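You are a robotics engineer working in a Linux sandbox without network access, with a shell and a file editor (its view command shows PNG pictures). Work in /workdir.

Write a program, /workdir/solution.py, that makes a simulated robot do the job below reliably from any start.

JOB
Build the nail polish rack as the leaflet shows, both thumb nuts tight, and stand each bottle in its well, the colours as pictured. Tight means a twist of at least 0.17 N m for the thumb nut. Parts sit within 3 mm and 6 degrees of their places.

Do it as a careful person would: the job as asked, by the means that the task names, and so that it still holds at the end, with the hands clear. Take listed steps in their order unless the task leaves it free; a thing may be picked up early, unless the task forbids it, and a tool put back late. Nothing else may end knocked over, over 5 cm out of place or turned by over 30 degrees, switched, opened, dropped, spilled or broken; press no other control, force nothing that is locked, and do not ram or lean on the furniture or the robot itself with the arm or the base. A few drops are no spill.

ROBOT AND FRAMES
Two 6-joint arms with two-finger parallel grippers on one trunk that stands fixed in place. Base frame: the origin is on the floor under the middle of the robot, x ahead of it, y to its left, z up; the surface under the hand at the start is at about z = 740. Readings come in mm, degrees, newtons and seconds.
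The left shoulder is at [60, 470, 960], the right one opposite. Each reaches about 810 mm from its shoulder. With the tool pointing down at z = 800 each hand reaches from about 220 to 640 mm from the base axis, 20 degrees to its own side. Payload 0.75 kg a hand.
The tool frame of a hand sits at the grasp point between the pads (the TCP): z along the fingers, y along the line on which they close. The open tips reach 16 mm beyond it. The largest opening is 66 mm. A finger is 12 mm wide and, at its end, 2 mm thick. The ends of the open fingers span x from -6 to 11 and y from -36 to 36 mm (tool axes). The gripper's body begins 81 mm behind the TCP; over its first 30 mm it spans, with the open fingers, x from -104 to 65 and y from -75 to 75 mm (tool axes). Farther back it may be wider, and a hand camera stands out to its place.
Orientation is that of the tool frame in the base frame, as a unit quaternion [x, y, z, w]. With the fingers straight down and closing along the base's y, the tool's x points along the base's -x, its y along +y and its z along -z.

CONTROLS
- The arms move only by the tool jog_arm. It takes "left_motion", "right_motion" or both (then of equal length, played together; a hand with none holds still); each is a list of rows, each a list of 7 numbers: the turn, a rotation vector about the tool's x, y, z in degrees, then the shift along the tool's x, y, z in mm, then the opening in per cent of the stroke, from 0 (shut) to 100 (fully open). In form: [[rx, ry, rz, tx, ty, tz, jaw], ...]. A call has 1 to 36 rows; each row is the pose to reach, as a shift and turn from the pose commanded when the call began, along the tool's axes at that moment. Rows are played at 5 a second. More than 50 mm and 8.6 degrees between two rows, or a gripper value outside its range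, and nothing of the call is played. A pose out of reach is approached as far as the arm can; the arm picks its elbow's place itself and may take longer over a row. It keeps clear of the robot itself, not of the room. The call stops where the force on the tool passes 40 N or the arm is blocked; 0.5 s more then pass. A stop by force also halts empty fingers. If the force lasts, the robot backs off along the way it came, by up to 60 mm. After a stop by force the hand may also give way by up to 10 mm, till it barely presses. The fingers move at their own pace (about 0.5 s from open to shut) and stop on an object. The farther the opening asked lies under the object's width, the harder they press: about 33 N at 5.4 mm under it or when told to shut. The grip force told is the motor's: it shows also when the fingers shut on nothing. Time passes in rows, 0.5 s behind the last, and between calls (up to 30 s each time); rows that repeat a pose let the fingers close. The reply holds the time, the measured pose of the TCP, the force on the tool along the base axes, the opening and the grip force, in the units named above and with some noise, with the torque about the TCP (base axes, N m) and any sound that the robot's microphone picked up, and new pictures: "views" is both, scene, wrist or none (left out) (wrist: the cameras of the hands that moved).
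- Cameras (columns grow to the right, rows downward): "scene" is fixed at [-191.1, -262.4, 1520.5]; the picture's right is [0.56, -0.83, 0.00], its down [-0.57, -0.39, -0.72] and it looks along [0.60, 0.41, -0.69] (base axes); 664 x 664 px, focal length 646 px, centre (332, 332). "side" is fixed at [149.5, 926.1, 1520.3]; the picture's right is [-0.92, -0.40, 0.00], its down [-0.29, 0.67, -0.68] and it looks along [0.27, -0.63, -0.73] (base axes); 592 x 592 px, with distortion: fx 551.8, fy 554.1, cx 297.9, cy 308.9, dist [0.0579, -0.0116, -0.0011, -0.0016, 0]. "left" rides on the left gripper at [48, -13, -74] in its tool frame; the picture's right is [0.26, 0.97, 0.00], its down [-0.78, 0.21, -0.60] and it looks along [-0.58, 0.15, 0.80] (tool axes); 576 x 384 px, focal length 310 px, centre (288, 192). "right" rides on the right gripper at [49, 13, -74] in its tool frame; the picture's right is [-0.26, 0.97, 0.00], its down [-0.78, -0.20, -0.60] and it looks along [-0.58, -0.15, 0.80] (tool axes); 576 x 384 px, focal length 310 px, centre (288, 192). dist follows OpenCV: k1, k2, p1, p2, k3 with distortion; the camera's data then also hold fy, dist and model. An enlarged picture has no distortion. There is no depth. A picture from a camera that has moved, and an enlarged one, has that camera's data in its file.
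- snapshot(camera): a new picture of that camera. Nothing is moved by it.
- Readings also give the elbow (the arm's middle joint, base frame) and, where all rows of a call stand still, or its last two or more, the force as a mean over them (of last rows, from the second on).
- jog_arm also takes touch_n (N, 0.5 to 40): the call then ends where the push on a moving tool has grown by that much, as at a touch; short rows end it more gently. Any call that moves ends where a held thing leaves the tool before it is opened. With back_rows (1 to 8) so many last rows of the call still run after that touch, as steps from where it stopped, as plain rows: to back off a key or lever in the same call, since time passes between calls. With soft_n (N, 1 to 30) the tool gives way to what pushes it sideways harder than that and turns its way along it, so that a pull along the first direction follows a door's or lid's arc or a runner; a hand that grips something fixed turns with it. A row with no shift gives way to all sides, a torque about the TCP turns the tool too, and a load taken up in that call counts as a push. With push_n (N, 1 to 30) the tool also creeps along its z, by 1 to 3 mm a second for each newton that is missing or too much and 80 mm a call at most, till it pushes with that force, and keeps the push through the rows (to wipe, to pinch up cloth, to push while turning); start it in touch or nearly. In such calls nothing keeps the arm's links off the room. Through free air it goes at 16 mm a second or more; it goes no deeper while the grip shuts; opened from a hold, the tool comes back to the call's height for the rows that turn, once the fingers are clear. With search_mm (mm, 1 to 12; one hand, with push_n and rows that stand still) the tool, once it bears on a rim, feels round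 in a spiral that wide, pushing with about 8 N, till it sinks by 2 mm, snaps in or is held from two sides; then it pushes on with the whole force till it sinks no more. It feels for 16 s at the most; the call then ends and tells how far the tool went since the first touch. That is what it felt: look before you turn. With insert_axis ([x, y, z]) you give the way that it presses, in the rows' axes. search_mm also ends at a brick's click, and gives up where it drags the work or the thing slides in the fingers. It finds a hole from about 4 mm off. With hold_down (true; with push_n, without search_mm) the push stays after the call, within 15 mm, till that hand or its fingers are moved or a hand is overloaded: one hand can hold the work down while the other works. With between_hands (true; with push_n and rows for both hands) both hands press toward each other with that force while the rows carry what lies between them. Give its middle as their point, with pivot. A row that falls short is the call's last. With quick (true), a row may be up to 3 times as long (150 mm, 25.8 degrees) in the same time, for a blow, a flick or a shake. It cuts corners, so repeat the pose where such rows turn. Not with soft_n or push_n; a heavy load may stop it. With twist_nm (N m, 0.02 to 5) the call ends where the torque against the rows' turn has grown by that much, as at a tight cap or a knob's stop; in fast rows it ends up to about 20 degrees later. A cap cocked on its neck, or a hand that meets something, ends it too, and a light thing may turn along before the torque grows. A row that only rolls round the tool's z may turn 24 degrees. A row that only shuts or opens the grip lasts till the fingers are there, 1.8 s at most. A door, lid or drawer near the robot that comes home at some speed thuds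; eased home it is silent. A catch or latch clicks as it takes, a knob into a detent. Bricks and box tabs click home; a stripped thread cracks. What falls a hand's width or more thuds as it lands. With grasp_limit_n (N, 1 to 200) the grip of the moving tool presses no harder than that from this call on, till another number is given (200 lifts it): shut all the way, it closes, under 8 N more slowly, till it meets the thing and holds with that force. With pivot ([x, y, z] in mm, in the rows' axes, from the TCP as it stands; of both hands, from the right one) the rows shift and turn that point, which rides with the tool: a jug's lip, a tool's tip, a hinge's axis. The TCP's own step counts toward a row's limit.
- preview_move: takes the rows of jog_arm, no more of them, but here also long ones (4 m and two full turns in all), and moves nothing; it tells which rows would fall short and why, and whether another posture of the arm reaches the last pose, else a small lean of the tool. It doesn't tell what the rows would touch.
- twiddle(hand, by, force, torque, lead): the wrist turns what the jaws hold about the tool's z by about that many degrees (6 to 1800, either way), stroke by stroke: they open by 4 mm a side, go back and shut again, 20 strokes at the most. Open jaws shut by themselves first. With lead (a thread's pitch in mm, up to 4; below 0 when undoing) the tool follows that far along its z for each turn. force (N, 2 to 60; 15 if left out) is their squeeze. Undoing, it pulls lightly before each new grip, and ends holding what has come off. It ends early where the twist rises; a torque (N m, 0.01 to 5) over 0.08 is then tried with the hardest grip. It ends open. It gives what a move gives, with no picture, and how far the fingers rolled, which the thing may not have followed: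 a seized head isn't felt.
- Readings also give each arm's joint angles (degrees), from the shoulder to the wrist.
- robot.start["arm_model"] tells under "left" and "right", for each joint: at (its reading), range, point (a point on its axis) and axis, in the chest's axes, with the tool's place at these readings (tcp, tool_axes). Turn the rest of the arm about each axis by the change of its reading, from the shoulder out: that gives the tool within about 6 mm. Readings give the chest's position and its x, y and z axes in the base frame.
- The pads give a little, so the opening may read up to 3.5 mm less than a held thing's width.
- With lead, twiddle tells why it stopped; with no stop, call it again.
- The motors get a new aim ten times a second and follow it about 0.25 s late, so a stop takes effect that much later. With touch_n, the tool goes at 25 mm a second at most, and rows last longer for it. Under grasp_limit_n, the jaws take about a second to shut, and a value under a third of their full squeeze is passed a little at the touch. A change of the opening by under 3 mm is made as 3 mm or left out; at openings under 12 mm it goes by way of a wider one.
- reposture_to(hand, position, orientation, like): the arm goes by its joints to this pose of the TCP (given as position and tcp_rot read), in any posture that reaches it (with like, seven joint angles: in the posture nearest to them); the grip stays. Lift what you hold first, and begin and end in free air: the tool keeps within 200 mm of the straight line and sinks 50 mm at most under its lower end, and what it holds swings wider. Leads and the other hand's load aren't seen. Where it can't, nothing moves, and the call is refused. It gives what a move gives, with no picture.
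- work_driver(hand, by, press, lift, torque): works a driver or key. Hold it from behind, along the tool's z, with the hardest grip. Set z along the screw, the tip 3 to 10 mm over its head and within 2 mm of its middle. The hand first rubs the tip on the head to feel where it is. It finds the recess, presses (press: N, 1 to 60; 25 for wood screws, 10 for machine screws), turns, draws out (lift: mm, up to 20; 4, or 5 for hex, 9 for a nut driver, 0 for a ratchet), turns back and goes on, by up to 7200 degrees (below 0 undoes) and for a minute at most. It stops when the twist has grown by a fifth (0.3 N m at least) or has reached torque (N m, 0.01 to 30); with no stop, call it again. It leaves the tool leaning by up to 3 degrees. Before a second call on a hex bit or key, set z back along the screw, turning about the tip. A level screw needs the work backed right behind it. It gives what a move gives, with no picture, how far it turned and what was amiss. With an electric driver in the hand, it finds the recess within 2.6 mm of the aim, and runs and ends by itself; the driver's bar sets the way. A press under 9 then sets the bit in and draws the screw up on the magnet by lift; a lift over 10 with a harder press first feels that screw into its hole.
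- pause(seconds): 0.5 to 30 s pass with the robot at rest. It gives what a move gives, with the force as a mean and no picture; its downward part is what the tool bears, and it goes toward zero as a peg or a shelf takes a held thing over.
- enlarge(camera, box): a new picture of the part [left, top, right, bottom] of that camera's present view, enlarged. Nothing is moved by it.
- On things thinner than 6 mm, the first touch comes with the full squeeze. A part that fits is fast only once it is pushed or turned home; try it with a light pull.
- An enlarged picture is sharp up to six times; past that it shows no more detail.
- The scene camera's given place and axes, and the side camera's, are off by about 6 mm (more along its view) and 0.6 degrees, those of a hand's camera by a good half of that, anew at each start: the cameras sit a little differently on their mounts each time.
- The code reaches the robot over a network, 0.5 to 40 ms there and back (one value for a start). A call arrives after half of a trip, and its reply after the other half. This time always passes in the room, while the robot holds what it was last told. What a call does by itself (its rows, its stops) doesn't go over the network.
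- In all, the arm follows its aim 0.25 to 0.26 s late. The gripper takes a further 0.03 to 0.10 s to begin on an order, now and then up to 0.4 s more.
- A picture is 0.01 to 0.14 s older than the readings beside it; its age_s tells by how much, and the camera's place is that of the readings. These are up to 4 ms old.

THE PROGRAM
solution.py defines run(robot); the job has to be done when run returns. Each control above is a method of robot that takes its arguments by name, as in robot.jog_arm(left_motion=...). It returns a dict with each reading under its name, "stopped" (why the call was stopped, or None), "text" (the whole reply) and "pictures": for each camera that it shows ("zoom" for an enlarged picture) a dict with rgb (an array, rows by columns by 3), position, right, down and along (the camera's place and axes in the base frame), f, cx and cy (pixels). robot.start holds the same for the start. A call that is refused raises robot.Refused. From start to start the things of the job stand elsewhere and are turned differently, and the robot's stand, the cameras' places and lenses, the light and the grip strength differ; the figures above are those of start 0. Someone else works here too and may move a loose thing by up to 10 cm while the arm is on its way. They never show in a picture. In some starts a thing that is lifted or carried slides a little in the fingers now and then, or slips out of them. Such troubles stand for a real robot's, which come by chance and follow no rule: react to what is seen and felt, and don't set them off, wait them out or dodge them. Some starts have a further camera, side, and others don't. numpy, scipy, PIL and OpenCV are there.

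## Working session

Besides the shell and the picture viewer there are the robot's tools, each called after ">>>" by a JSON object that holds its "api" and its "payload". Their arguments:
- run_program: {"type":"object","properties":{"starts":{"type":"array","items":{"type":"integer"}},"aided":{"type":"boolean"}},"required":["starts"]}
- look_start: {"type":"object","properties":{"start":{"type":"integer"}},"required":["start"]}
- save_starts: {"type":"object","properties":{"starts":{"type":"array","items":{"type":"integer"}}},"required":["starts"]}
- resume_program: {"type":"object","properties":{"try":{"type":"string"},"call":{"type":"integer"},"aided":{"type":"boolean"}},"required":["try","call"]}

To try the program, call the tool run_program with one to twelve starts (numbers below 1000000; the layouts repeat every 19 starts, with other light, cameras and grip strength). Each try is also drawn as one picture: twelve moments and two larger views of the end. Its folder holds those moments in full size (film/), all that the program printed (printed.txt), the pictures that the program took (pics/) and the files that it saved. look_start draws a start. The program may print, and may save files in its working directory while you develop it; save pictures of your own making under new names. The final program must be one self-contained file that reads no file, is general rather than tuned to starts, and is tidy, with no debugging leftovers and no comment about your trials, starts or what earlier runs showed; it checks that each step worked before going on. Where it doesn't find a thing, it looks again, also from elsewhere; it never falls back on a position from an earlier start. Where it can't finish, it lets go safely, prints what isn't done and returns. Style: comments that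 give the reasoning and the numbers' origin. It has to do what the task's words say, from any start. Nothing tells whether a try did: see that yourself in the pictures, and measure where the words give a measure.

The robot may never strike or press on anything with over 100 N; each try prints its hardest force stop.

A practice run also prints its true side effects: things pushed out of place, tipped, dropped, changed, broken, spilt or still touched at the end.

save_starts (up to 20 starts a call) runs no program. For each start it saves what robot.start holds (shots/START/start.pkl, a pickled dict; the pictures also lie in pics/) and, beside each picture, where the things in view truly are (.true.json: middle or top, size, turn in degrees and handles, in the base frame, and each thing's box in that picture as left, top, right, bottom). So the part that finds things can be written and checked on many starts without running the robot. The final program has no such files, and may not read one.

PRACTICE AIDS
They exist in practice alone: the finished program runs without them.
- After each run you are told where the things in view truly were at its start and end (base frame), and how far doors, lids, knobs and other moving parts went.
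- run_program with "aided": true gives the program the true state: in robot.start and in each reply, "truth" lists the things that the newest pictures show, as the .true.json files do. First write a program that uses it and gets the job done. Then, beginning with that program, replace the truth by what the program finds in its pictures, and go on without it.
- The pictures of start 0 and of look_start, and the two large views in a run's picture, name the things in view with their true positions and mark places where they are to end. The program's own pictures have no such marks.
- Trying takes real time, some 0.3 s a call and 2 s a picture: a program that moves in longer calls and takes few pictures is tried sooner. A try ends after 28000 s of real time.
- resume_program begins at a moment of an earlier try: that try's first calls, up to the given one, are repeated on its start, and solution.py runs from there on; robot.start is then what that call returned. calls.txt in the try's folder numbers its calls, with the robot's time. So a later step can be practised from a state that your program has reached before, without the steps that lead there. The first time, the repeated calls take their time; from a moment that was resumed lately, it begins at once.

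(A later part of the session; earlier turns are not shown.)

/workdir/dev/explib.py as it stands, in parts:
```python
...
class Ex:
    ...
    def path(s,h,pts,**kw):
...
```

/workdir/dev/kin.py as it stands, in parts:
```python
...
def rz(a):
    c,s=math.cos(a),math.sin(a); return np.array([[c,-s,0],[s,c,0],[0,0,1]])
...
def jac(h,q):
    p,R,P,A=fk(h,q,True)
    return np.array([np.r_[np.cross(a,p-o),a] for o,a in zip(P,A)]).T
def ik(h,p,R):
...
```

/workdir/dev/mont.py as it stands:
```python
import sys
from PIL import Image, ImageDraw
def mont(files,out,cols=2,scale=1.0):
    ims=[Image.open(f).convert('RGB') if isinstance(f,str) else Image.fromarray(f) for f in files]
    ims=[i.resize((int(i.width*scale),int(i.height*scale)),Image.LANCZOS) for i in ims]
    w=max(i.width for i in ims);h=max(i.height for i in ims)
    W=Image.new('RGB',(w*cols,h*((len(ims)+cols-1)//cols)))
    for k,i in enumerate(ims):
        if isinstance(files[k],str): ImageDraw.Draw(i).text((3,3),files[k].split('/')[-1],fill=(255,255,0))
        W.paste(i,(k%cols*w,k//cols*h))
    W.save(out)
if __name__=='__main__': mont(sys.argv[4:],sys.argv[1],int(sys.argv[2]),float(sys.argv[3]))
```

View /tmp/a.png

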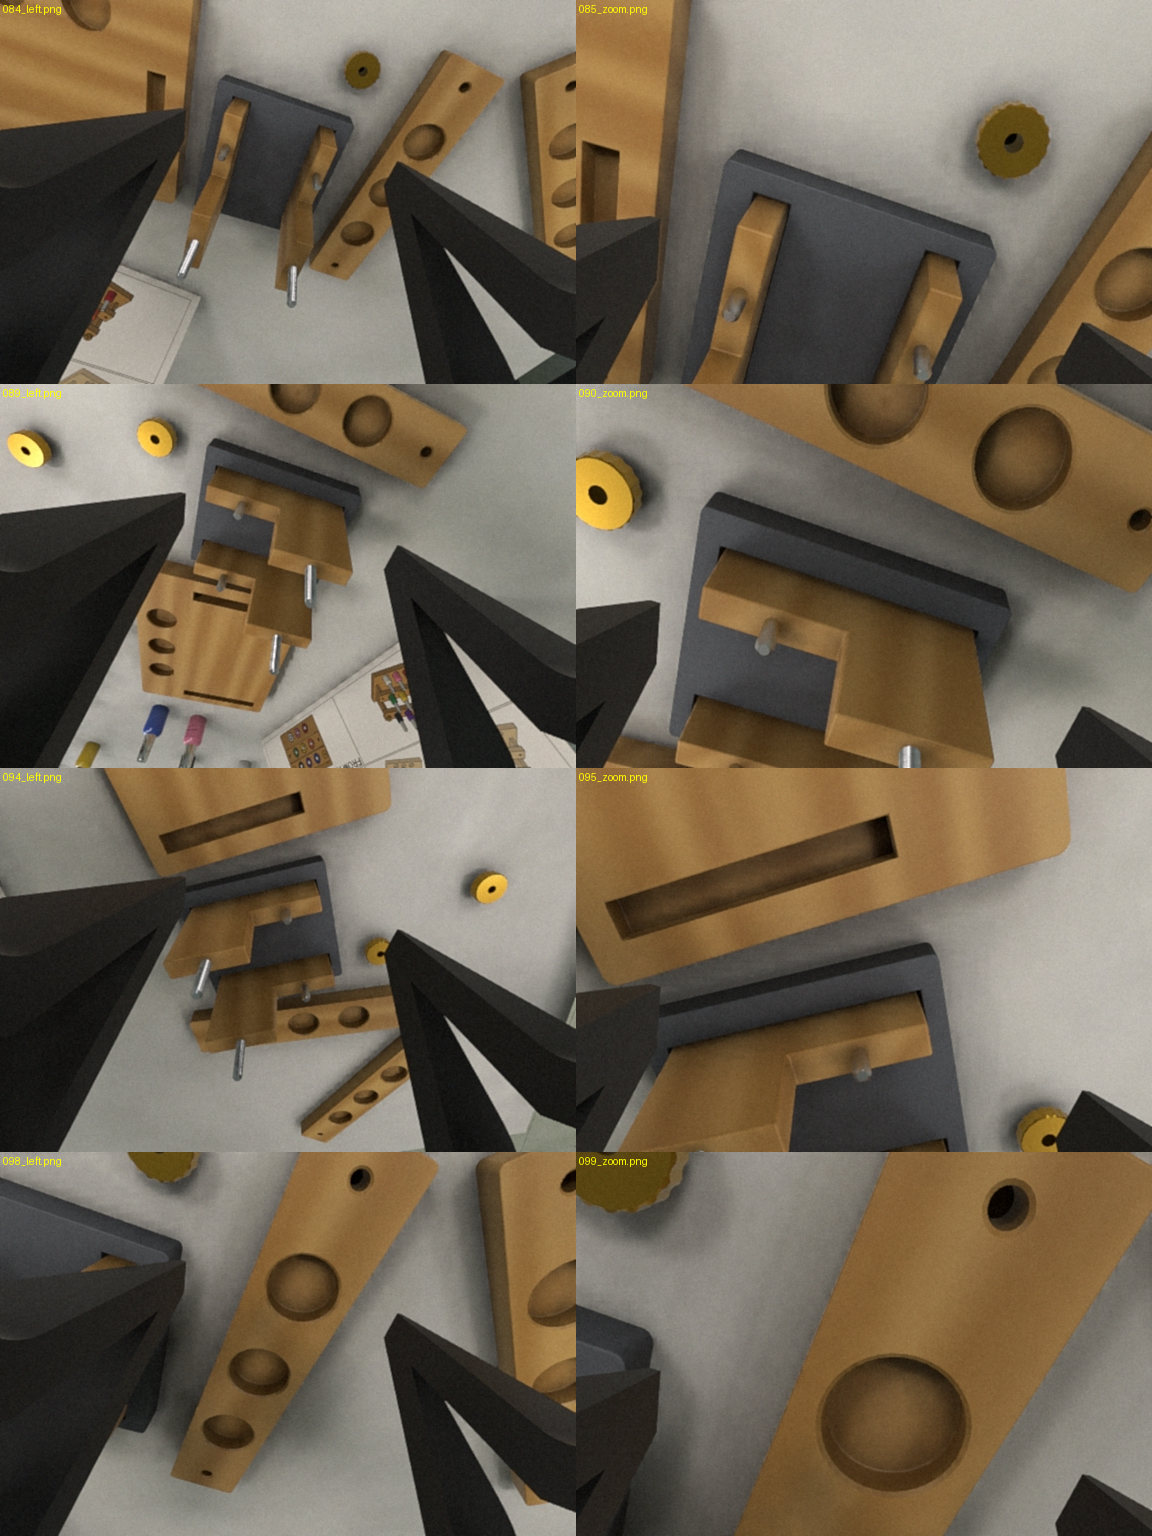

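View /tmp/b.png

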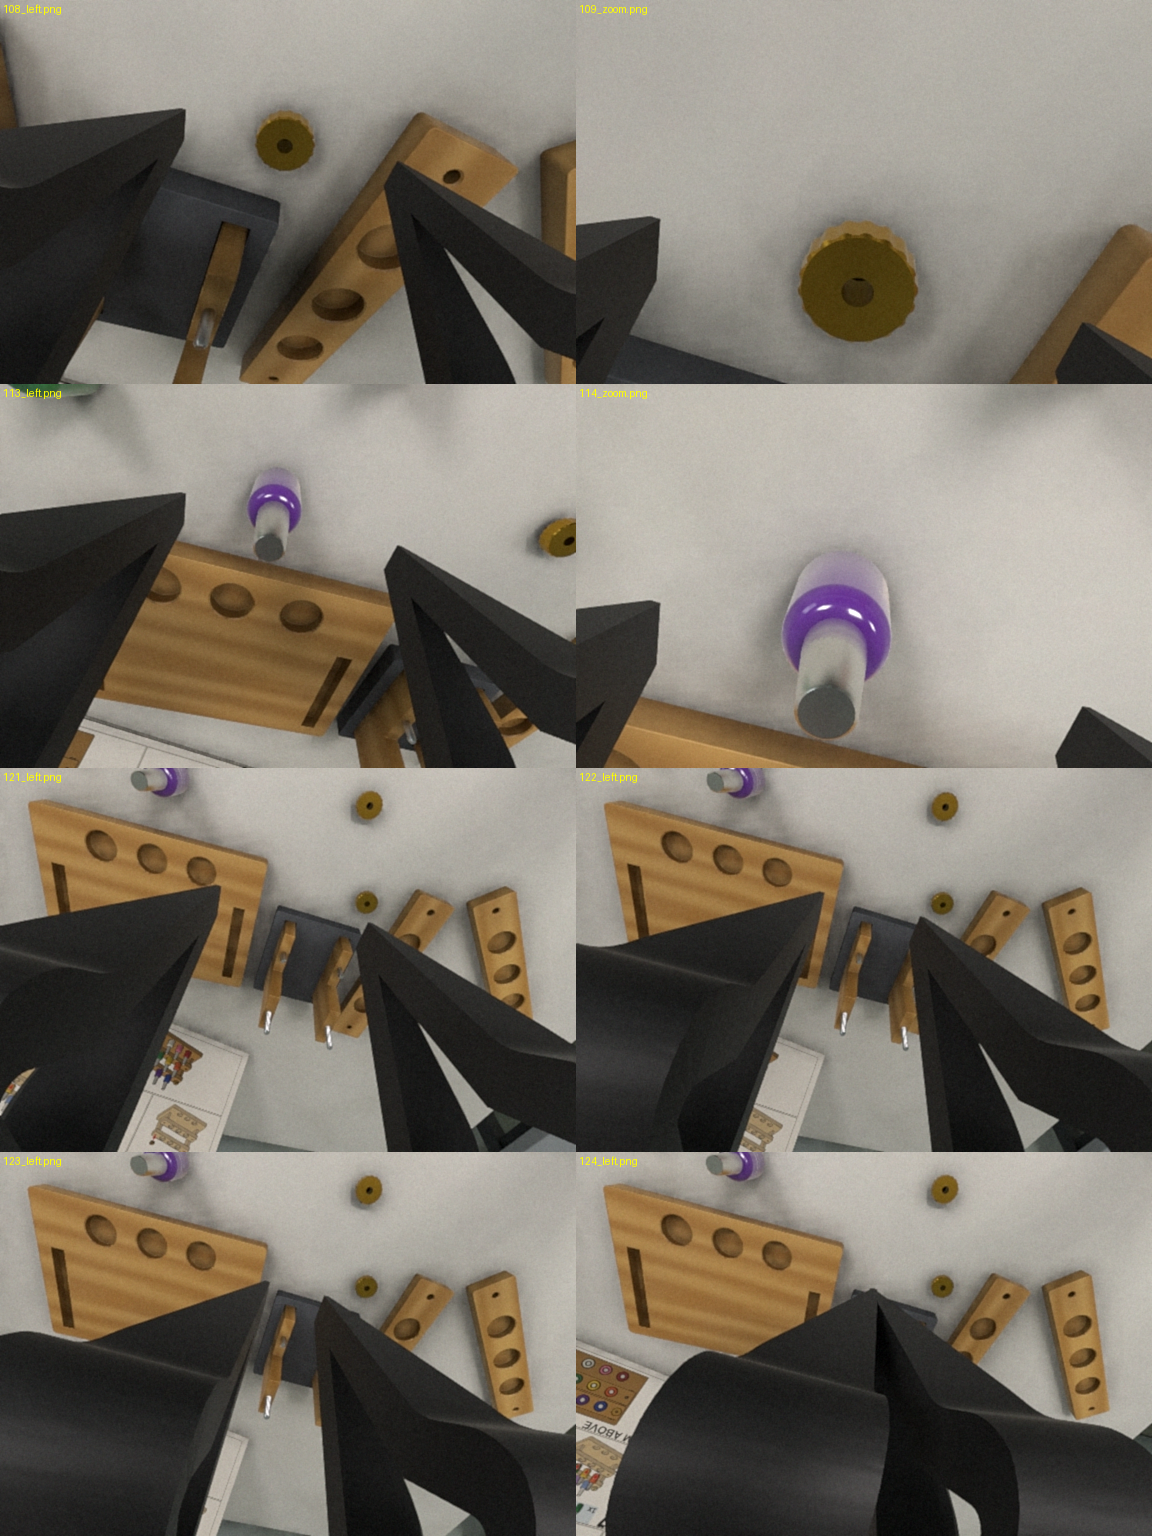

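```bash
cd /workdir; cat > dev/v0.py <<'E'
"""dev-only: generic edge fitter with numeric jacobians, for measuring the parts"""
import numpy as np, cv2, json, math
from scipy.spatial.transform import Rotation as Rot
from scipy.optimize import least_squares
from PIL import Image
np.set_printoptions(suppress=True,linewidth=200,precision=2)
def pose(p=(0,0,0),R=None,yaw=0):
    T=np.eye(4);T[:3,3]=p;T[:3,:3]=Rot.from_euler('z',yaw,degrees=True).as_matrix() if R is None else R;return T
def tw(v,c=(0,0,0)):
    R=Rot.from_rotvec(v[3:],degrees=True).as_matrix();c=np.array(c,float);return pose(c+v[:3]-R@c,R)
def ap(T,P): return P@T[:3,:3].T+T[:3,3]
class V:
    def __init__(s,f):
        s.name=f;s.rgb=np.array(Image.open(f).convert('RGB'));j=json.load(open(f[:-4]+'.json'))
        R=np.array([j['right'],j['down'],j['along']]).T;u,_,vt=np.linalg.svd(R)
        s.T=pose(j['position'],u@vt);s.f=j['f'];s.c=np.array([j['cx'],j['cy']])-.5;s.j=j
        s.im=cv2.GaussianBlur(s.rgb.astype(np.float32),(0,0),.8)
    def pr(s,P,T=None):
        X=ap(np.linalg.inv(s.T if T is None else T),P);return X[...,:2]/X[...,2:]*s.f+s.c
    def ray(s,uv,z,T=None):
        T=s.T if T is None else T
        d=T[:3,:3]@np.r_[(np.array(uv)-s.c)/s.f,1];return T[:3,3]+d*(z-T[2,3])/d[2]
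def pnp(v,P,uv):
    P=np.array(P,float);uv=np.array(uv,float)
    r=least_squares(lambda x:np.r_[(v.pr(P,tw(x,P.mean(0))@v.T)-uv).ravel(),x*1e-3],np.zeros(6))
    return tw(r.x,P.mean(0))@v.T
def rectify(v,T,O,ex,ey,w,h,s=5):
    gx,gy=np.meshgrid((np.arange(w*s)+.5)/s,(np.arange(h*s)+.5)/s)
    uv=v.pr(np.array(O)+gx[...,None]*ex+gy[...,None]*ey,T).astype(np.float32)
    return cv2.remap(v.rgb,uv[...,0],uv[...,1],cv2.INTER_CUBIC)
def line(a,b,na,nb,n=20,trim=.06):
    a=np.array(a,float);b=np.array(b,float);t=np.linspace(trim,1-trim,n)[:,None]
    return np.hstack([a+(b-a)*t,np.tile(np.r_[(b-a)/np.linalg.norm(b-a),na,nb],(n,1))])
def circ(c,r,na=(0,0,1),out=0,n=28):
    a=np.arange(n)*2*np.pi/n;u=np.c_[np.cos(a),np.sin(a),0*a]
    return np.hstack([np.array(c)+r*u,np.c_[-u[:,1],u[:,0],0*a],np.tile(na,(n,1)),u*out])
def rect(x0,x1,y0,y1,z,n=20,top=1,out=1):
    U=np.array([0,0,top]);X=np.array([out,0,0]);Y=np.array([0,out,0])
    return np.vstack([line((x0,y0,z),(x1,y0,z),U,-Y,n),line((x0,y1,z),(x1,y1,z),U,Y,n),line((x0,y0,z),(x0,y1,z),U,-X,n),line((x1,y0,z),(x1,y1,z),U,X,n)])
def sil(c,z0,z1,r0,r1,eye,n=8):
    d=eye[:2]-c;L=np.linalg.norm(d);d=d/L;out=[]
    k=np.clip((r0+(r1-r0)/(z1-z0)*(eye[2]-z0))/L,-.99,.99)
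    for sg in(1,-1):
        u=k*d+sg*math.sqrt(1-k*k)*np.array([-d[1],d[0]]);e=eye-np.r_[c,z0]
        out.append(line(np.r_[c+r0*u,z0],np.r_[c+r1*u,z1],e/np.linalg.norm(e),(0,0,0),n))
    return np.vstack(out)
def match(v,E,T,rng,mask=None):
    eye=T[:3,3];d=eye-E[:,:3];d/=np.linalg.norm(d,axis=1)[:,None]
    vis=((d*E[:,6:9]).sum(1)>.05)|((d*E[:,9:12]).sum(1)>.05)
    uv=v.pr(E[:,:3],T);t=v.pr(E[:,:3]+.1*E[:,3:6],T)-uv;t/=np.linalg.norm(t,axis=1)[:,None];n=np.c_[-t[:,1],t[:,0]]
    H,W=v.im.shape[:2];vis&=(uv[:,0]>rng)&(uv[:,1]>rng)&(uv[:,0]<W-rng)&(uv[:,1]<H-rng)
    s=np.arange(-rng-1,rng+1.01,.5);pr=0
    for k in(-2,0,2):
        q=(uv[:,None]+s[None,:,None]*n[:,None]+k*t[:,None]).astype(np.float32);pr=pr+cv2.remap(v.im,q[...,0],q[...,1],cv2.INTER_LINEAR)/3
    if mask is not None: vis&=pr.max(2).min(1)>mask
    g=np.linalg.norm(pr[:,2:]-pr[:,:-2],axis=2);s=s[1:-1]
    k=np.argmax((g*np.exp(-.5*(s/rng)**2))[:,1:-1],1)+1;i=np.arange(len(g))
    a,b,c=g[i,k-1],g[i,k],g[i,k+1];off=s[k]+.5*np.clip(.5*(a-c)/np.minimum(a-2*b+c,-1e-3),-1,1)
    vis&=(b>5)
    return vis,uv+off[:,None]*n,n
def bundle(views,Ts,model,x0,sx,rngs=(10,6,4,3,2),mask=None,st=(30,30,30,10,10,10)):
    """model(x,eye)->edges in world; every view has its own free pose (views of one group share it)"""
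    x=np.array(x0,float);groups=len(views);Ts=list(Ts);nx=len(x)
    for rng in rngs:
        M=[[match(v,model(x,T[:3,3]),T,rng,mask) for v in g] for g,T in zip(views,Ts)]
        c=model(x,Ts[0][:3,3])[:,:3].mean(0)
        def res(y):
            r=[(y[:nx]-x0)/sx]
            for k,g in enumerate(views):
                T=tw(y[nx+6*k:nx+6*k+6],c)@Ts[k];E=model(y[:nx],T[:3,3]);r.append(y[nx+6*k:nx+6*k+6]/st)
                for v,(vis,uv,n) in zip(g,M[k]): r.append(((v.pr(E[vis,:3],T)-uv[vis])*n[vis]).sum(1))
            return np.concatenate(r)
        o=least_squares(res,np.r_[x,np.zeros(6*groups)],loss='cauchy',f_scale=max(.5,rng/5),max_nfev=8)
        x=o.x[:nx];Ts=[tw(o.x[nx+6*k:nx+6*k+6],c)@Ts[k] for k in range(groups)]
    print('median res',np.median(abs(o.fun)))
    return x,Ts
def draw(v,E,T,z=1):
    im=cv2.resize(v.rgb,None,fx=z,fy=z,interpolation=cv2.INTER_CUBIC);vis,uv,n=match(v,E,T,2)
    d=T[:3,3]-E[:,:3];ok=((d*E[:,6:9]).sum(1)>0)|((d*E[:,9:12]).sum(1)>0)
    for p,o in zip(v.pr(E[ok,:3],T),vis[ok]):
        if abs(p).max()<3000: cv2.circle(im,tuple(int(a) for a in np.round(((p+.5)*z-.5)*8)),6,(0,255,0) if o else (255,0,0),-1,cv2.LINE_AA,3)
    return im
E
cat > /tmp/g1.py <<'E'
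import sys; sys.path.insert(0,'/workdir/dev')
from v0 import *
from mont import mont
D='/workdir/runs/003_start16/pics/'
B=pose((482,79,740),yaw=-87)
def base(x,eye):
    sp,wy,wr,sx,sy,sw,sl,ins=x
    E=[rect(-115+ins,115-ins,-82.5+ins,82.5-ins,22,30),rect(-115,115,-82.5,82.5,0,20,top=0)]
    for k in(-1,0,1):E.append(circ((k*sp,wy,22),wr))
    for k in(-1,1):E.append(rect(k*sx-sw/2,k*sx+sw/2,sy-sl/2,sy+sl/2,22,12,out=0))
    return np.vstack(E)
x0=np.array([45,-55,17,95,25,13.5,98,0.])
names=[('005_left','007_zoom'),('009_left','010_zoom'),('012_left','014_zoom'),('016_left','017_zoom')]
views=[[V(D+n+'.png') for n in g] for g in names]
for g in views:
    for v in g: v.T=np.linalg.inv(B)@v.T
v=views[0][0]
T0=pnp(v,[(115,-82.5,22),(-115,-82.5,22),(-115,82.5,22)],[(127,23),(419,101),(349,250)]) 
C=T0@np.linalg.inv(v.T)
Ts=[C@g[0].T for g in views]
for uv in [(213,80),(274,96),(333,111),(364,156),(377,159),(332,235),(343,237)]: print(v.ray(uv,22,T0))
x,Ts=bundle(views,Ts,base,x0,np.array([3,3,3,3,3,3,3,.3]),(14,10,6,4,3,2),mask=55)
print(x)
for g,T in zip(views,Ts):
    E=T@np.linalg.inv(g[0].T);tcp=g[0].T[:3,3]+g[0].T[:3,2]*88
    print(B[:3,:3]@(ap(E,tcp)-tcp),B[:3,:3]@Rot.from_matrix(E[:3,:3]).as_rotvec(degrees=True))
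mont([draw(v,base(x,0),T) for g,T in zip(views,Ts) for v in g],'/tmp/a.png')
E
python3 /tmp/g1.py
```

```text
[ 48.4  -57.76  22.  ]
[ -1.48 -57.54  22.  ]
[-51.32 -57.69  22.  ]
[-90.38 -25.98  22.  ]
[-102.5   -26.17   22.  ]
[-91.09  67.68  22.  ]
[-102.93   67.11   22.  ]
median res 0.19925533305402238
[ 50.1  -57.23  15.25  95.53  25.61  12.9  105.37  -0.56]
[-2.83  4.49 -0.49] [-1.84  3.97  2.39]
[-2.    4.11 -0.89] [-1.75  3.92  3.14]
[-3.25  3.36 -0.25] [-2.24  3.62  3.3 ]
[-1.79 26.86 -8.76] [-7.07  4.47  1.  ]
```

View /tmp/a.png

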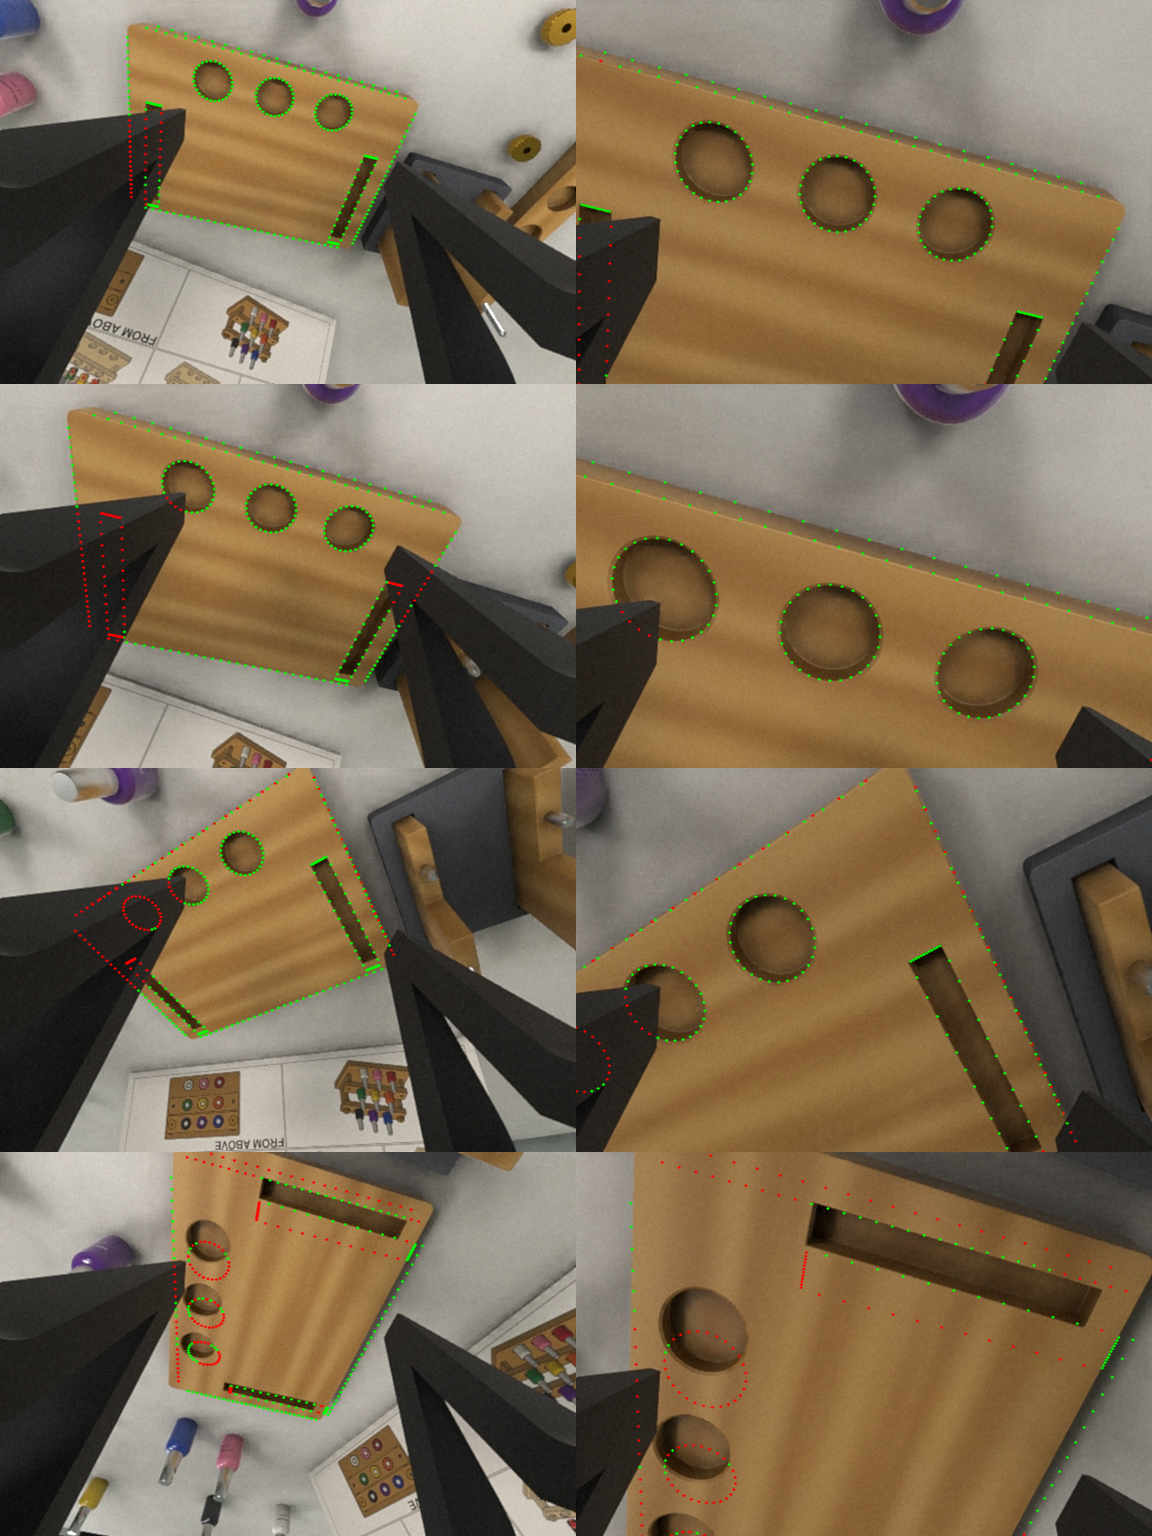

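```bash
cd /workdir; cat > /tmp/g1.py <<'E'
import sys; sys.path.insert(0,'/workdir/dev')
from v0 import *
from mont import mont
def load(D,names,B):
    views=[[V(D+n+'.png') for n in g] for g in names];Ts=[]
    for g in views:
        v=g[0];tcp=v.T[:3,3]+v.T[:3,2]*88
        Ts.append(np.linalg.inv(B)@tw(np.array([-2.7,4,-.5,-2,3.8,3]),tcp)@v.T)
    return views,Ts
def rep(views,Ts,B):
    for g,T in zip(views,Ts):
        E=B@T@np.linalg.inv(g[0].T);tcp=g[0].T[:3,3]+g[0].T[:3,2]*88
        print(tcp,ap(E,tcp)-tcp,Rot.from_matrix(E[:3,:3]).as_rotvec(degrees=True))
D='/workdir/runs/003_start16/pics/'
D5='/workdir/runs/005_start16/pics/'
if __name__=='__main__':
  B=pose((482,79,740),yaw=-87)
  def base(x,eye):
    sp,wy,wr,sx,sy,sw,sl,ins=x
    E=[rect(-115+ins,115-ins,-82.5+ins,82.5-ins,22,30),rect(-115,115,-82.5,82.5,0,20,top=0)]
    for k in(-1,0,1):E.append(circ((k*sp,wy,22),wr))
    for k in(-1,1):E.append(rect(k*sx-sw/2,k*sx+sw/2,sy-sl/2,sy+sl/2,22,12,out=0))
    return np.vstack(E)
  x0=np.array([50,-57,15.3,96,21,13,97,0.])
  views,Ts=load(D,[('005_left','007_zoom'),('009_left','010_zoom'),('012_left','014_zoom'),('016_left','017_zoom')],B)
  x,Ts=bundle(views,Ts,base,x0,np.array([1,1,1,1,1,1,1,.01]),(8,6,4,3,2),mask=50)
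  print(x);rep(views,Ts,B)
  ims=[draw(views[3][1],base(x,0),Ts[3],2)]
  B=pose((488,368,740),yaw=-5)
  def tier(x,eye):
    sp,wr,hx,hr=x
    E=[rect(-110,110,-22,22,18,30),rect(-110,110,-22,22,0,20,top=0)]
    for k in(-1,0,1):E.append(circ((k*sp,0,18),wr))
    for k in(-1,1):E.append(circ((k*hx,0,18),hr,n=16))
    return np.vstack(E)
  views,Ts=load(D5,[('098_left','099_zoom'),('089_left','090_zoom'),('084_left',)],B)
  x,Ts=bundle(views,Ts,tier,np.array([50,15.3,96,3.7]),np.ones(4),(14,10,8,6,4,3,2),mask=50)
  print(x);rep(views,Ts,B)
  ims+=[draw(views[0][1],tier(x,0),Ts[0],2)]
  mont(ims,'/tmp/a.png',1)
E
python3 /tmp/g1.py
```

```text
median res 0.1680118528299468
[ 50.23 -57.06  15.27  95.44  21.64  12.93  97.22  -0.44]
[401.82  78.58 940.65] [-2.27  4.77 -0.22] [-1.93  4.13  2.36]
[404.24  77.53 869.45] [-1.6   4.34 -0.31] [-1.86  4.15  3.1 ]
[431.91 167.37 911.02] [-3.11  3.28 -0.46] [-2.23  3.6   3.27]
[481.64 167.81 908.76] [-2.72  4.24 -0.39] [-2.66  3.4   2.85]
median res 0.14751559457296634
[49.89 15.08 94.88  3.47]
[434.77 365.43 808.54] [ 0.76  2.08 -3.41] [-3.13  2.48  4.3 ]
[500.01 345.42 908.03] [-1.34 -0.71 -2.97] [-2.83  2.13  2.85]
[422.79 262.99 909.22] [ 0.01  1.73 -1.15] [-2.96  3.56  3.35]
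```

View /tmp/a.png

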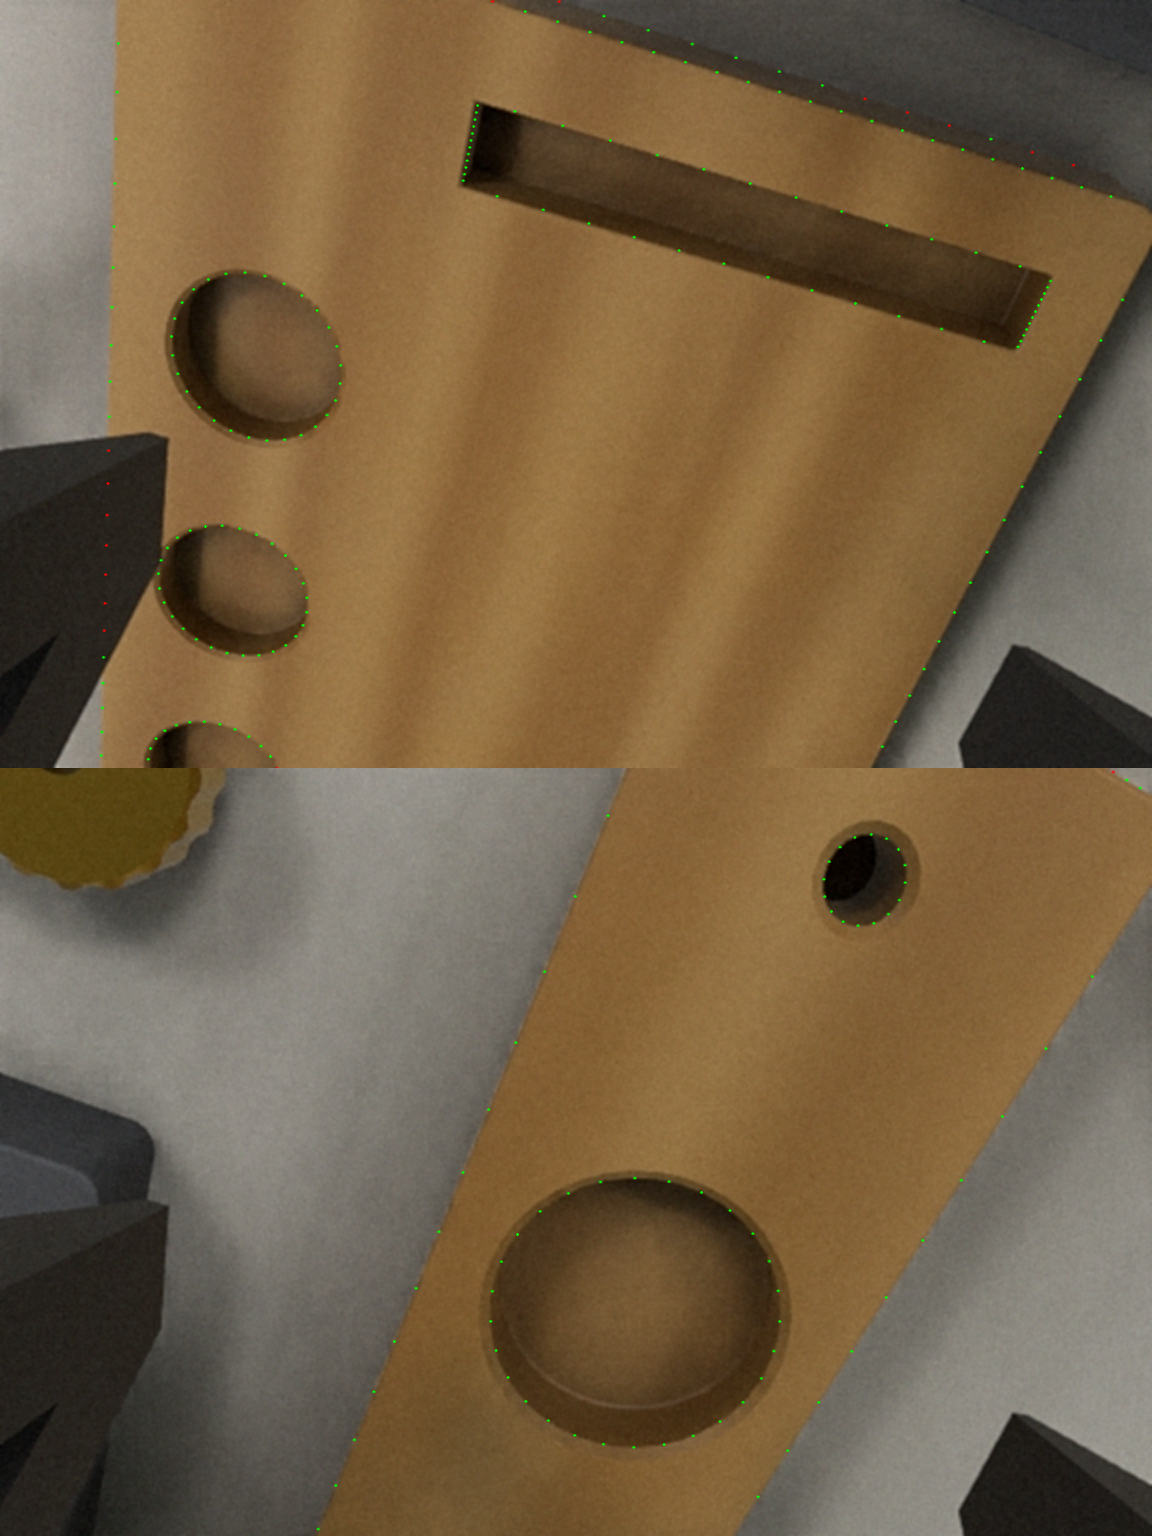

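```bash
cd /workdir; cat > /tmp/g2.py <<'E'
from g1 import *
def side(x,eye,ox):
    h1,h2,ys,yp,hp,yt,ht,r=x[:8];E=[]
    prof=[(-48,20),(-48,h1),(ys,h1),(ys,h2),(48,h2),(48,20)]
    N=[(0,-1,0),(0,0,1),(0,-1,0),(0,0,1),(0,1,0)]
    for k in range(5):
        for s in(-1,1):E.append(line((ox+6*s,*prof[k]),(ox+6*s,*prof[k+1]),N[k],(s,0,0),8,.12))
        if k: E.append(line((ox-6,*prof[k]),(ox+6,*prof[k]),N[k],N[k-1],3,.25))
    E.append(sil(np.array([ox,yp]),h1+1,hp-3,r,r,eye,5));E.append(sil(np.array([ox,yt]),h2+1,ht-3,r,r,eye,8))
    return np.vstack(E)
def model(x,eye):
    hw,hl,hh,d,y1,y2=x[8:]
    a=side(x,eye,-d);a[:,1]+=y1;b=side(x,eye,d);b[:,1]+=y2
    return np.vstack([a,b,rect(-hw,hw,-hl,hl,hh,14),rect(-hw,hw,-hl,hl,0,10,top=0)])
v=V('/workdir/runs/002_start16/pics/003_zoom.png')
B=pose((500,265,740),yaw=-90);v.T=np.linalg.inv(B)@v.T
# hand-picked corners
def f(y):
    T=tw(y[:6])@v.T;h1,h2,ys,hw,hl,hh,hp,yp,yt=y[6:]
    P=[(-39,48,h2),(-27,48,h2),(-39,ys,h2),(-27,ys,h2),(-39,ys,h1),(-39,-48,h1),(-27,-48,h1),(27,48,h2),(39,48,h2),(27,ys,h2),(39,ys,h2),(27,-48,h1),(39,-48,h1),(-hw,-hl,hh),(-hw,-hl,0),(-hw,hl,hh),(hw,-hl,hh),(-33,yt,123),(33,yt,123),(-33,yp,hp),(33,yp,hp)]
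    uv=np.array([(752,309),(767,281),(922,337),(937,308),(940,461),(1111,492),(1124,463),(846,149),(861,124),(1008,174),(1022,149),(1186,326),(1199,300),(1144,609),(1146,650),(743,536),(1251,350),(830,225),(922,67),(1028,418),(1108,256)])-[664,0]
    return np.r_[(v.pr(np.array(P),T)-uv).ravel(),y[:6]/[6,6,6,.3,.3,.3]*.3]
o=least_squares(f,np.r_[np.zeros(6),45,92,0,50,58,18,60,-24,24]);print(o.x,abs(o.fun).max())
T0=tw(o.x[:6])@v.T;h1,h2,ys,hw,hl,hh,hp,yp,yt=o.x[6:]
x0=np.array([h1,h2,ys,yp,hp,yt,123,3,hw,hl,hh,33,0,0])
views,Ts=load(D5,[('089_left','090_zoom'),('084_left','085_zoom'),('094_left','095_zoom')],B)
views=[[v]]+views;Ts=[T0]+Ts
x,Ts=bundle(views,Ts,model,x0,np.array([1,1,1,1,.1,1,.1,.5,1,1,1,.5,.3,.3]),(12,10,8,6,4,3,2))
print(x);rep(views[1:],Ts[1:],B)
mont([draw(v,model(x,Ts[0][:3,3]),Ts[0])]+[draw(views[k][1],model(x,Ts[k][:3,3]),Ts[k]) for k in(1,2,3)],'/tmp/a.png')
# bottle and nut profiles, rectified onto a vertical plane that faces the camera
ims=[]
for f_,c,h in(('005_zoom',(349,84,740),90),('004_zoom',(316,267,740),90)):
    w=V('/workdir/runs/002_start16/pics/'+f_+'.png');T=B@Ts[0]@np.linalg.inv(B@v.T)@w.T
    d=np.array(c)-T[:3,3];el=np.degrees(np.arctan2(-d[2],np.hypot(*d[:2])));d[2]=0;d/=np.linalg.norm(d);ex=np.array([d[1],-d[0],0])
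    im=rectify(w,T,np.array(c)-25*ex+[0,0,95],ex,np.array([0,0,-1.]),50,115,8);print('elev',el)
    for z in range(-20,96,5): cv2.line(im,(0,(95-z)*8),(20 if z%10 else 400,(95-z)*8),(0,255,0),1);cv2.putText(im,str(z),(22,(95-z)*8),0,.4,(255,255,0))
    for k in range(-20,21,5): cv2.line(im,(200+k*8,0),(200+k*8,920 if k%15==0 else 20),(0,255,0),1)
    ims.append(im)
mont(ims,'/tmp/b.png')
E
cd /tmp; python3 g2.py
```

```text
[ -2.05  -8.68  12.98   0.03  -0.45  -0.7   46.89  93.46   0.42  51.81  58.12  16.47  63.67 -24.03  23.79] 2.592205444626927
median res 0.22733485104425957
[ 47.3   93.55   0.57 -27.1   63.67  24.06 123.    -0.    52.16  58.19  17.15  33.12  -0.11  -0.22]
[500.01 345.42 908.03] [-1.59  1.33 -2.66] [-3.48  2.1   3.08]
[422.79 262.99 909.22] [-2.2   0.96 -2.88] [-2.68  3.    3.35]
[472.11 191.11 910.95] [-0.91  2.22 -2.21] [-2.79  3.57  2.62]
elev 41.08788858015125
elev 48.268834125342885
```

View /tmp/a.png

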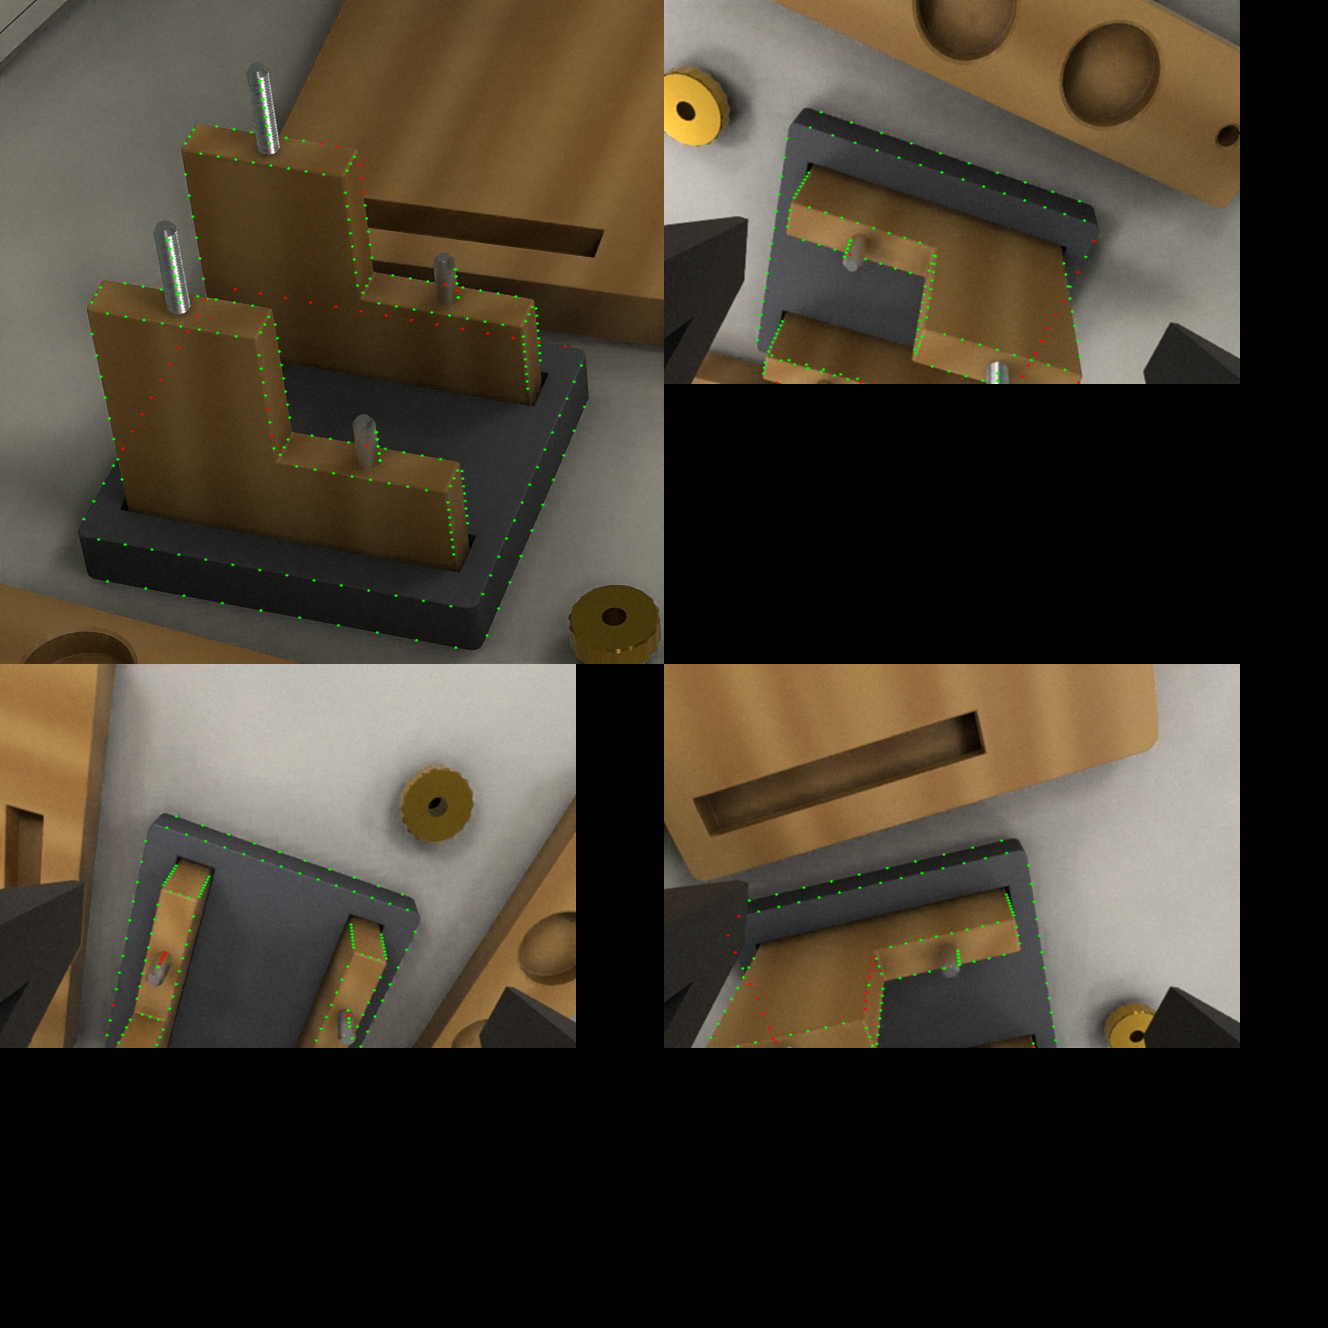

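View /tmp/b.png

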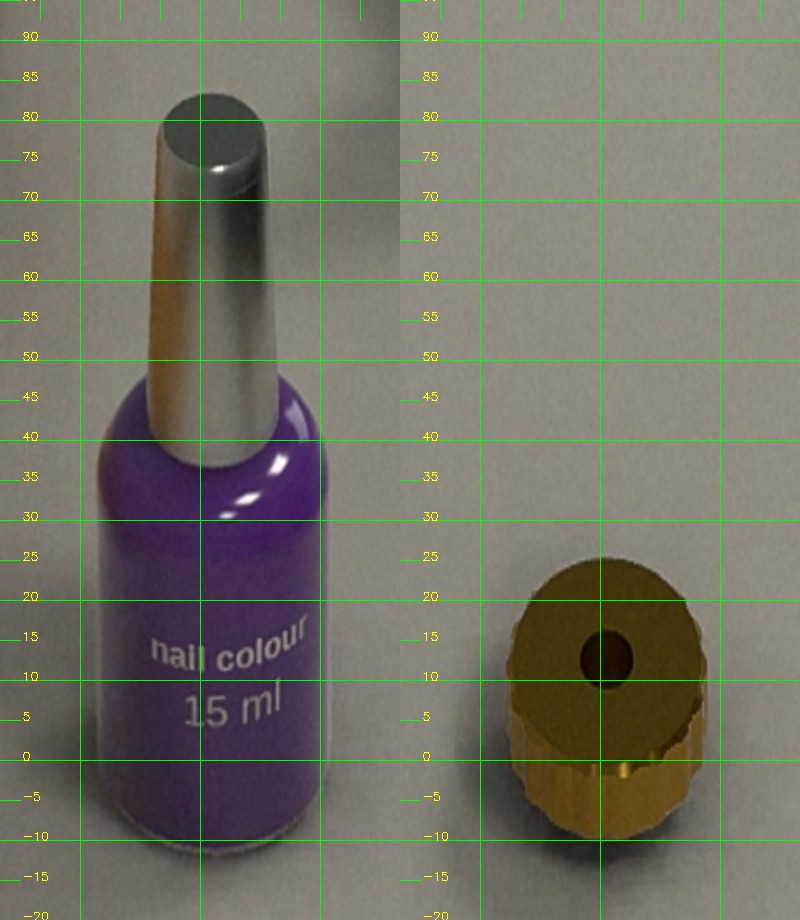

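```bash
cd /workdir; cat > /tmp/g3.py <<'E'
from g1 import *
from kin import *
data=[([400,80,937],0,[-2.27,4.77,-.22],[-1.93,4.13,2.36]),([402,77,866],0,[-1.6,4.34,-.31],[-1.86,4.15,3.1]),([430,169,908],-45,[-3.11,3.28,-.46],[-2.23,3.6,3.27]),([481,170,905],-90,[-2.72,4.24,-.39],[-2.66,3.4,2.85]),
([432.7,365,805],0,[.76,2.08,-3.41],[-3.13,2.48,4.3]),([499.4,348,905],-90,[-1.5,.5,-2.8],[-3.2,2.1,3.0]),([420.7,262.7,906],0,[-1.2,1.3,-2],[-2.8,3.2,3.35]),([471.5,189,908],60,[-.91,2.22,-2.21],[-2.79,3.57,2.62])]
for p,y,t,r in data:
    R=rz(np.radians(y))@np.diag([-1.,1,-1]);q=ik('left',p,R);J=jac('left',q)
    print(q,np.degrees(np.linalg.solve(J,np.r_[t,np.radians(r)])))
E
cd /tmp; python3 g3.py
```

```text
[48.92 34.66 62.26 -0.   83.09 48.92] [-1.85 -0.16  0.32  4.41  1.1  -0.02]
[48.97 38.93 68.56 -0.   72.51 48.97] [-1.85  0.08 -0.09  4.56  1.33 -0.12]
[39.13 27.44 80.22 -0.   72.34 -5.87] [-1.75  0.09 -0.07  4.2   1.36  0.25]
[ 35.47  35.8   66.45  -0.    77.74 -54.53] [-1.81 -0.07  0.2   4.24  1.09  0.14]
[ 15.73  22.87 111.15  -0.    45.98  15.73] [-2.23  1.21 -1.26  5.12  1.59 -1.49]
[ 15.52  23.74  86.91  -0.    69.34 -74.48] [-1.61  0.64 -0.47  3.9   1.    0.02]
[29.89 16.67 97.86 -0.   65.48 29.89] [-2.    0.69 -0.63  4.42  1.32 -0.49]
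[34.33 31.66 73.07 -0.   75.27 94.33] [-1.88  0.69 -0.75  4.46  1.44 -0.4 ]
```

>>> {"api": "save_starts", "payload": {"starts": [19,20,21,22,23,24,25,26,27,28,29,30,31,32,33,34,35,36,37]}}

```text
shots/19: start.pkl, pics/000_scene.true.json, pics/000_right.true.json, pics/000_left.true.json, pics/000_side.true.json
shots/20: start.pkl, pics/000_scene.true.json, pics/000_right.true.json, pics/000_left.true.json, pics/000_side.true.json
shots/21: start.pkl, pics/000_scene.true.json, pics/000_right.true.json, pics/000_left.true.json, pics/000_side.true.json
shots/22: start.pkl, pics/000_scene.true.json, pics/000_right.true.json, pics/000_left.true.json, pics/000_side.true.json
shots/23: start.pkl, pics/000_scene.true.json, pics/000_right.true.json, pics/000_left.true.json, pics/000_side.true.json
shots/24: start.pkl, pics/000_scene.true.json, pics/000_right.true.json, pics/000_left.true.json, pics/000_side.true.json
shots/25: start.pkl, pics/000_scene.true.json, pics/000_right.true.json, pics/000_left.true.json, pics/000_side.true.json
shots/26: start.pkl, pics/000_scene.true.json, pics/000_right.true.json, pics/000_left.true.json, pics/000_side.true.json
shots/27: start.pkl, pics/000_scene.true.json, pics/000_right.true.json, pics/000_left.true.json, pics/000_side.true.json
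shots/28: start.pkl, pics/000_scene.true.json, pics/000_right.true.json, pics/000_left.true.json, pics/000_side.true.json
shots/29: start.pkl, pics/000_scene.true.json, pics/000_right.true.json, pics/000_left.true.json, pics/000_side.true.json
shots/30: start.pkl, pics/000_scene.true.json, pics/000_right.true.json, pics/000_left.true.json, pics/000_side.true.json
shots/31: start.pkl, pics/000_scene.true.json, pics/000_right.true.json, pics/000_left.true.json, pics/000_side.true.json
shots/32: start.pkl, pics/000_scene.true.json, pics/000_right.true.json, pics/000_left.true.json, pics/000_side.true.json
shots/33: start.pkl, pics/000_scene.true.json, pics/000_right.true.json, pics/000_left.true.json, pics/000_side.true.json
shots/34: start.pkl, pics/000_scene.true.json, pics/000_right.true.json, pics/000_left.true.json, pics/000_side.true.json
shots/35: start.pkl, pics/000_scene.true.json, pics/000_right.true.json, pics/000_left.true.json, pics/000_side.true.json
shots/36: start.pkl, pics/000_scene.true.json, pics/000_right.true.json, pics/000_left.true.json, pics/000_side.true.json
shots/37: start.pkl, pics/000_scene.true.json, pics/000_right.true.json, pics/000_left.true.json, pics/000_side.true.json
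```

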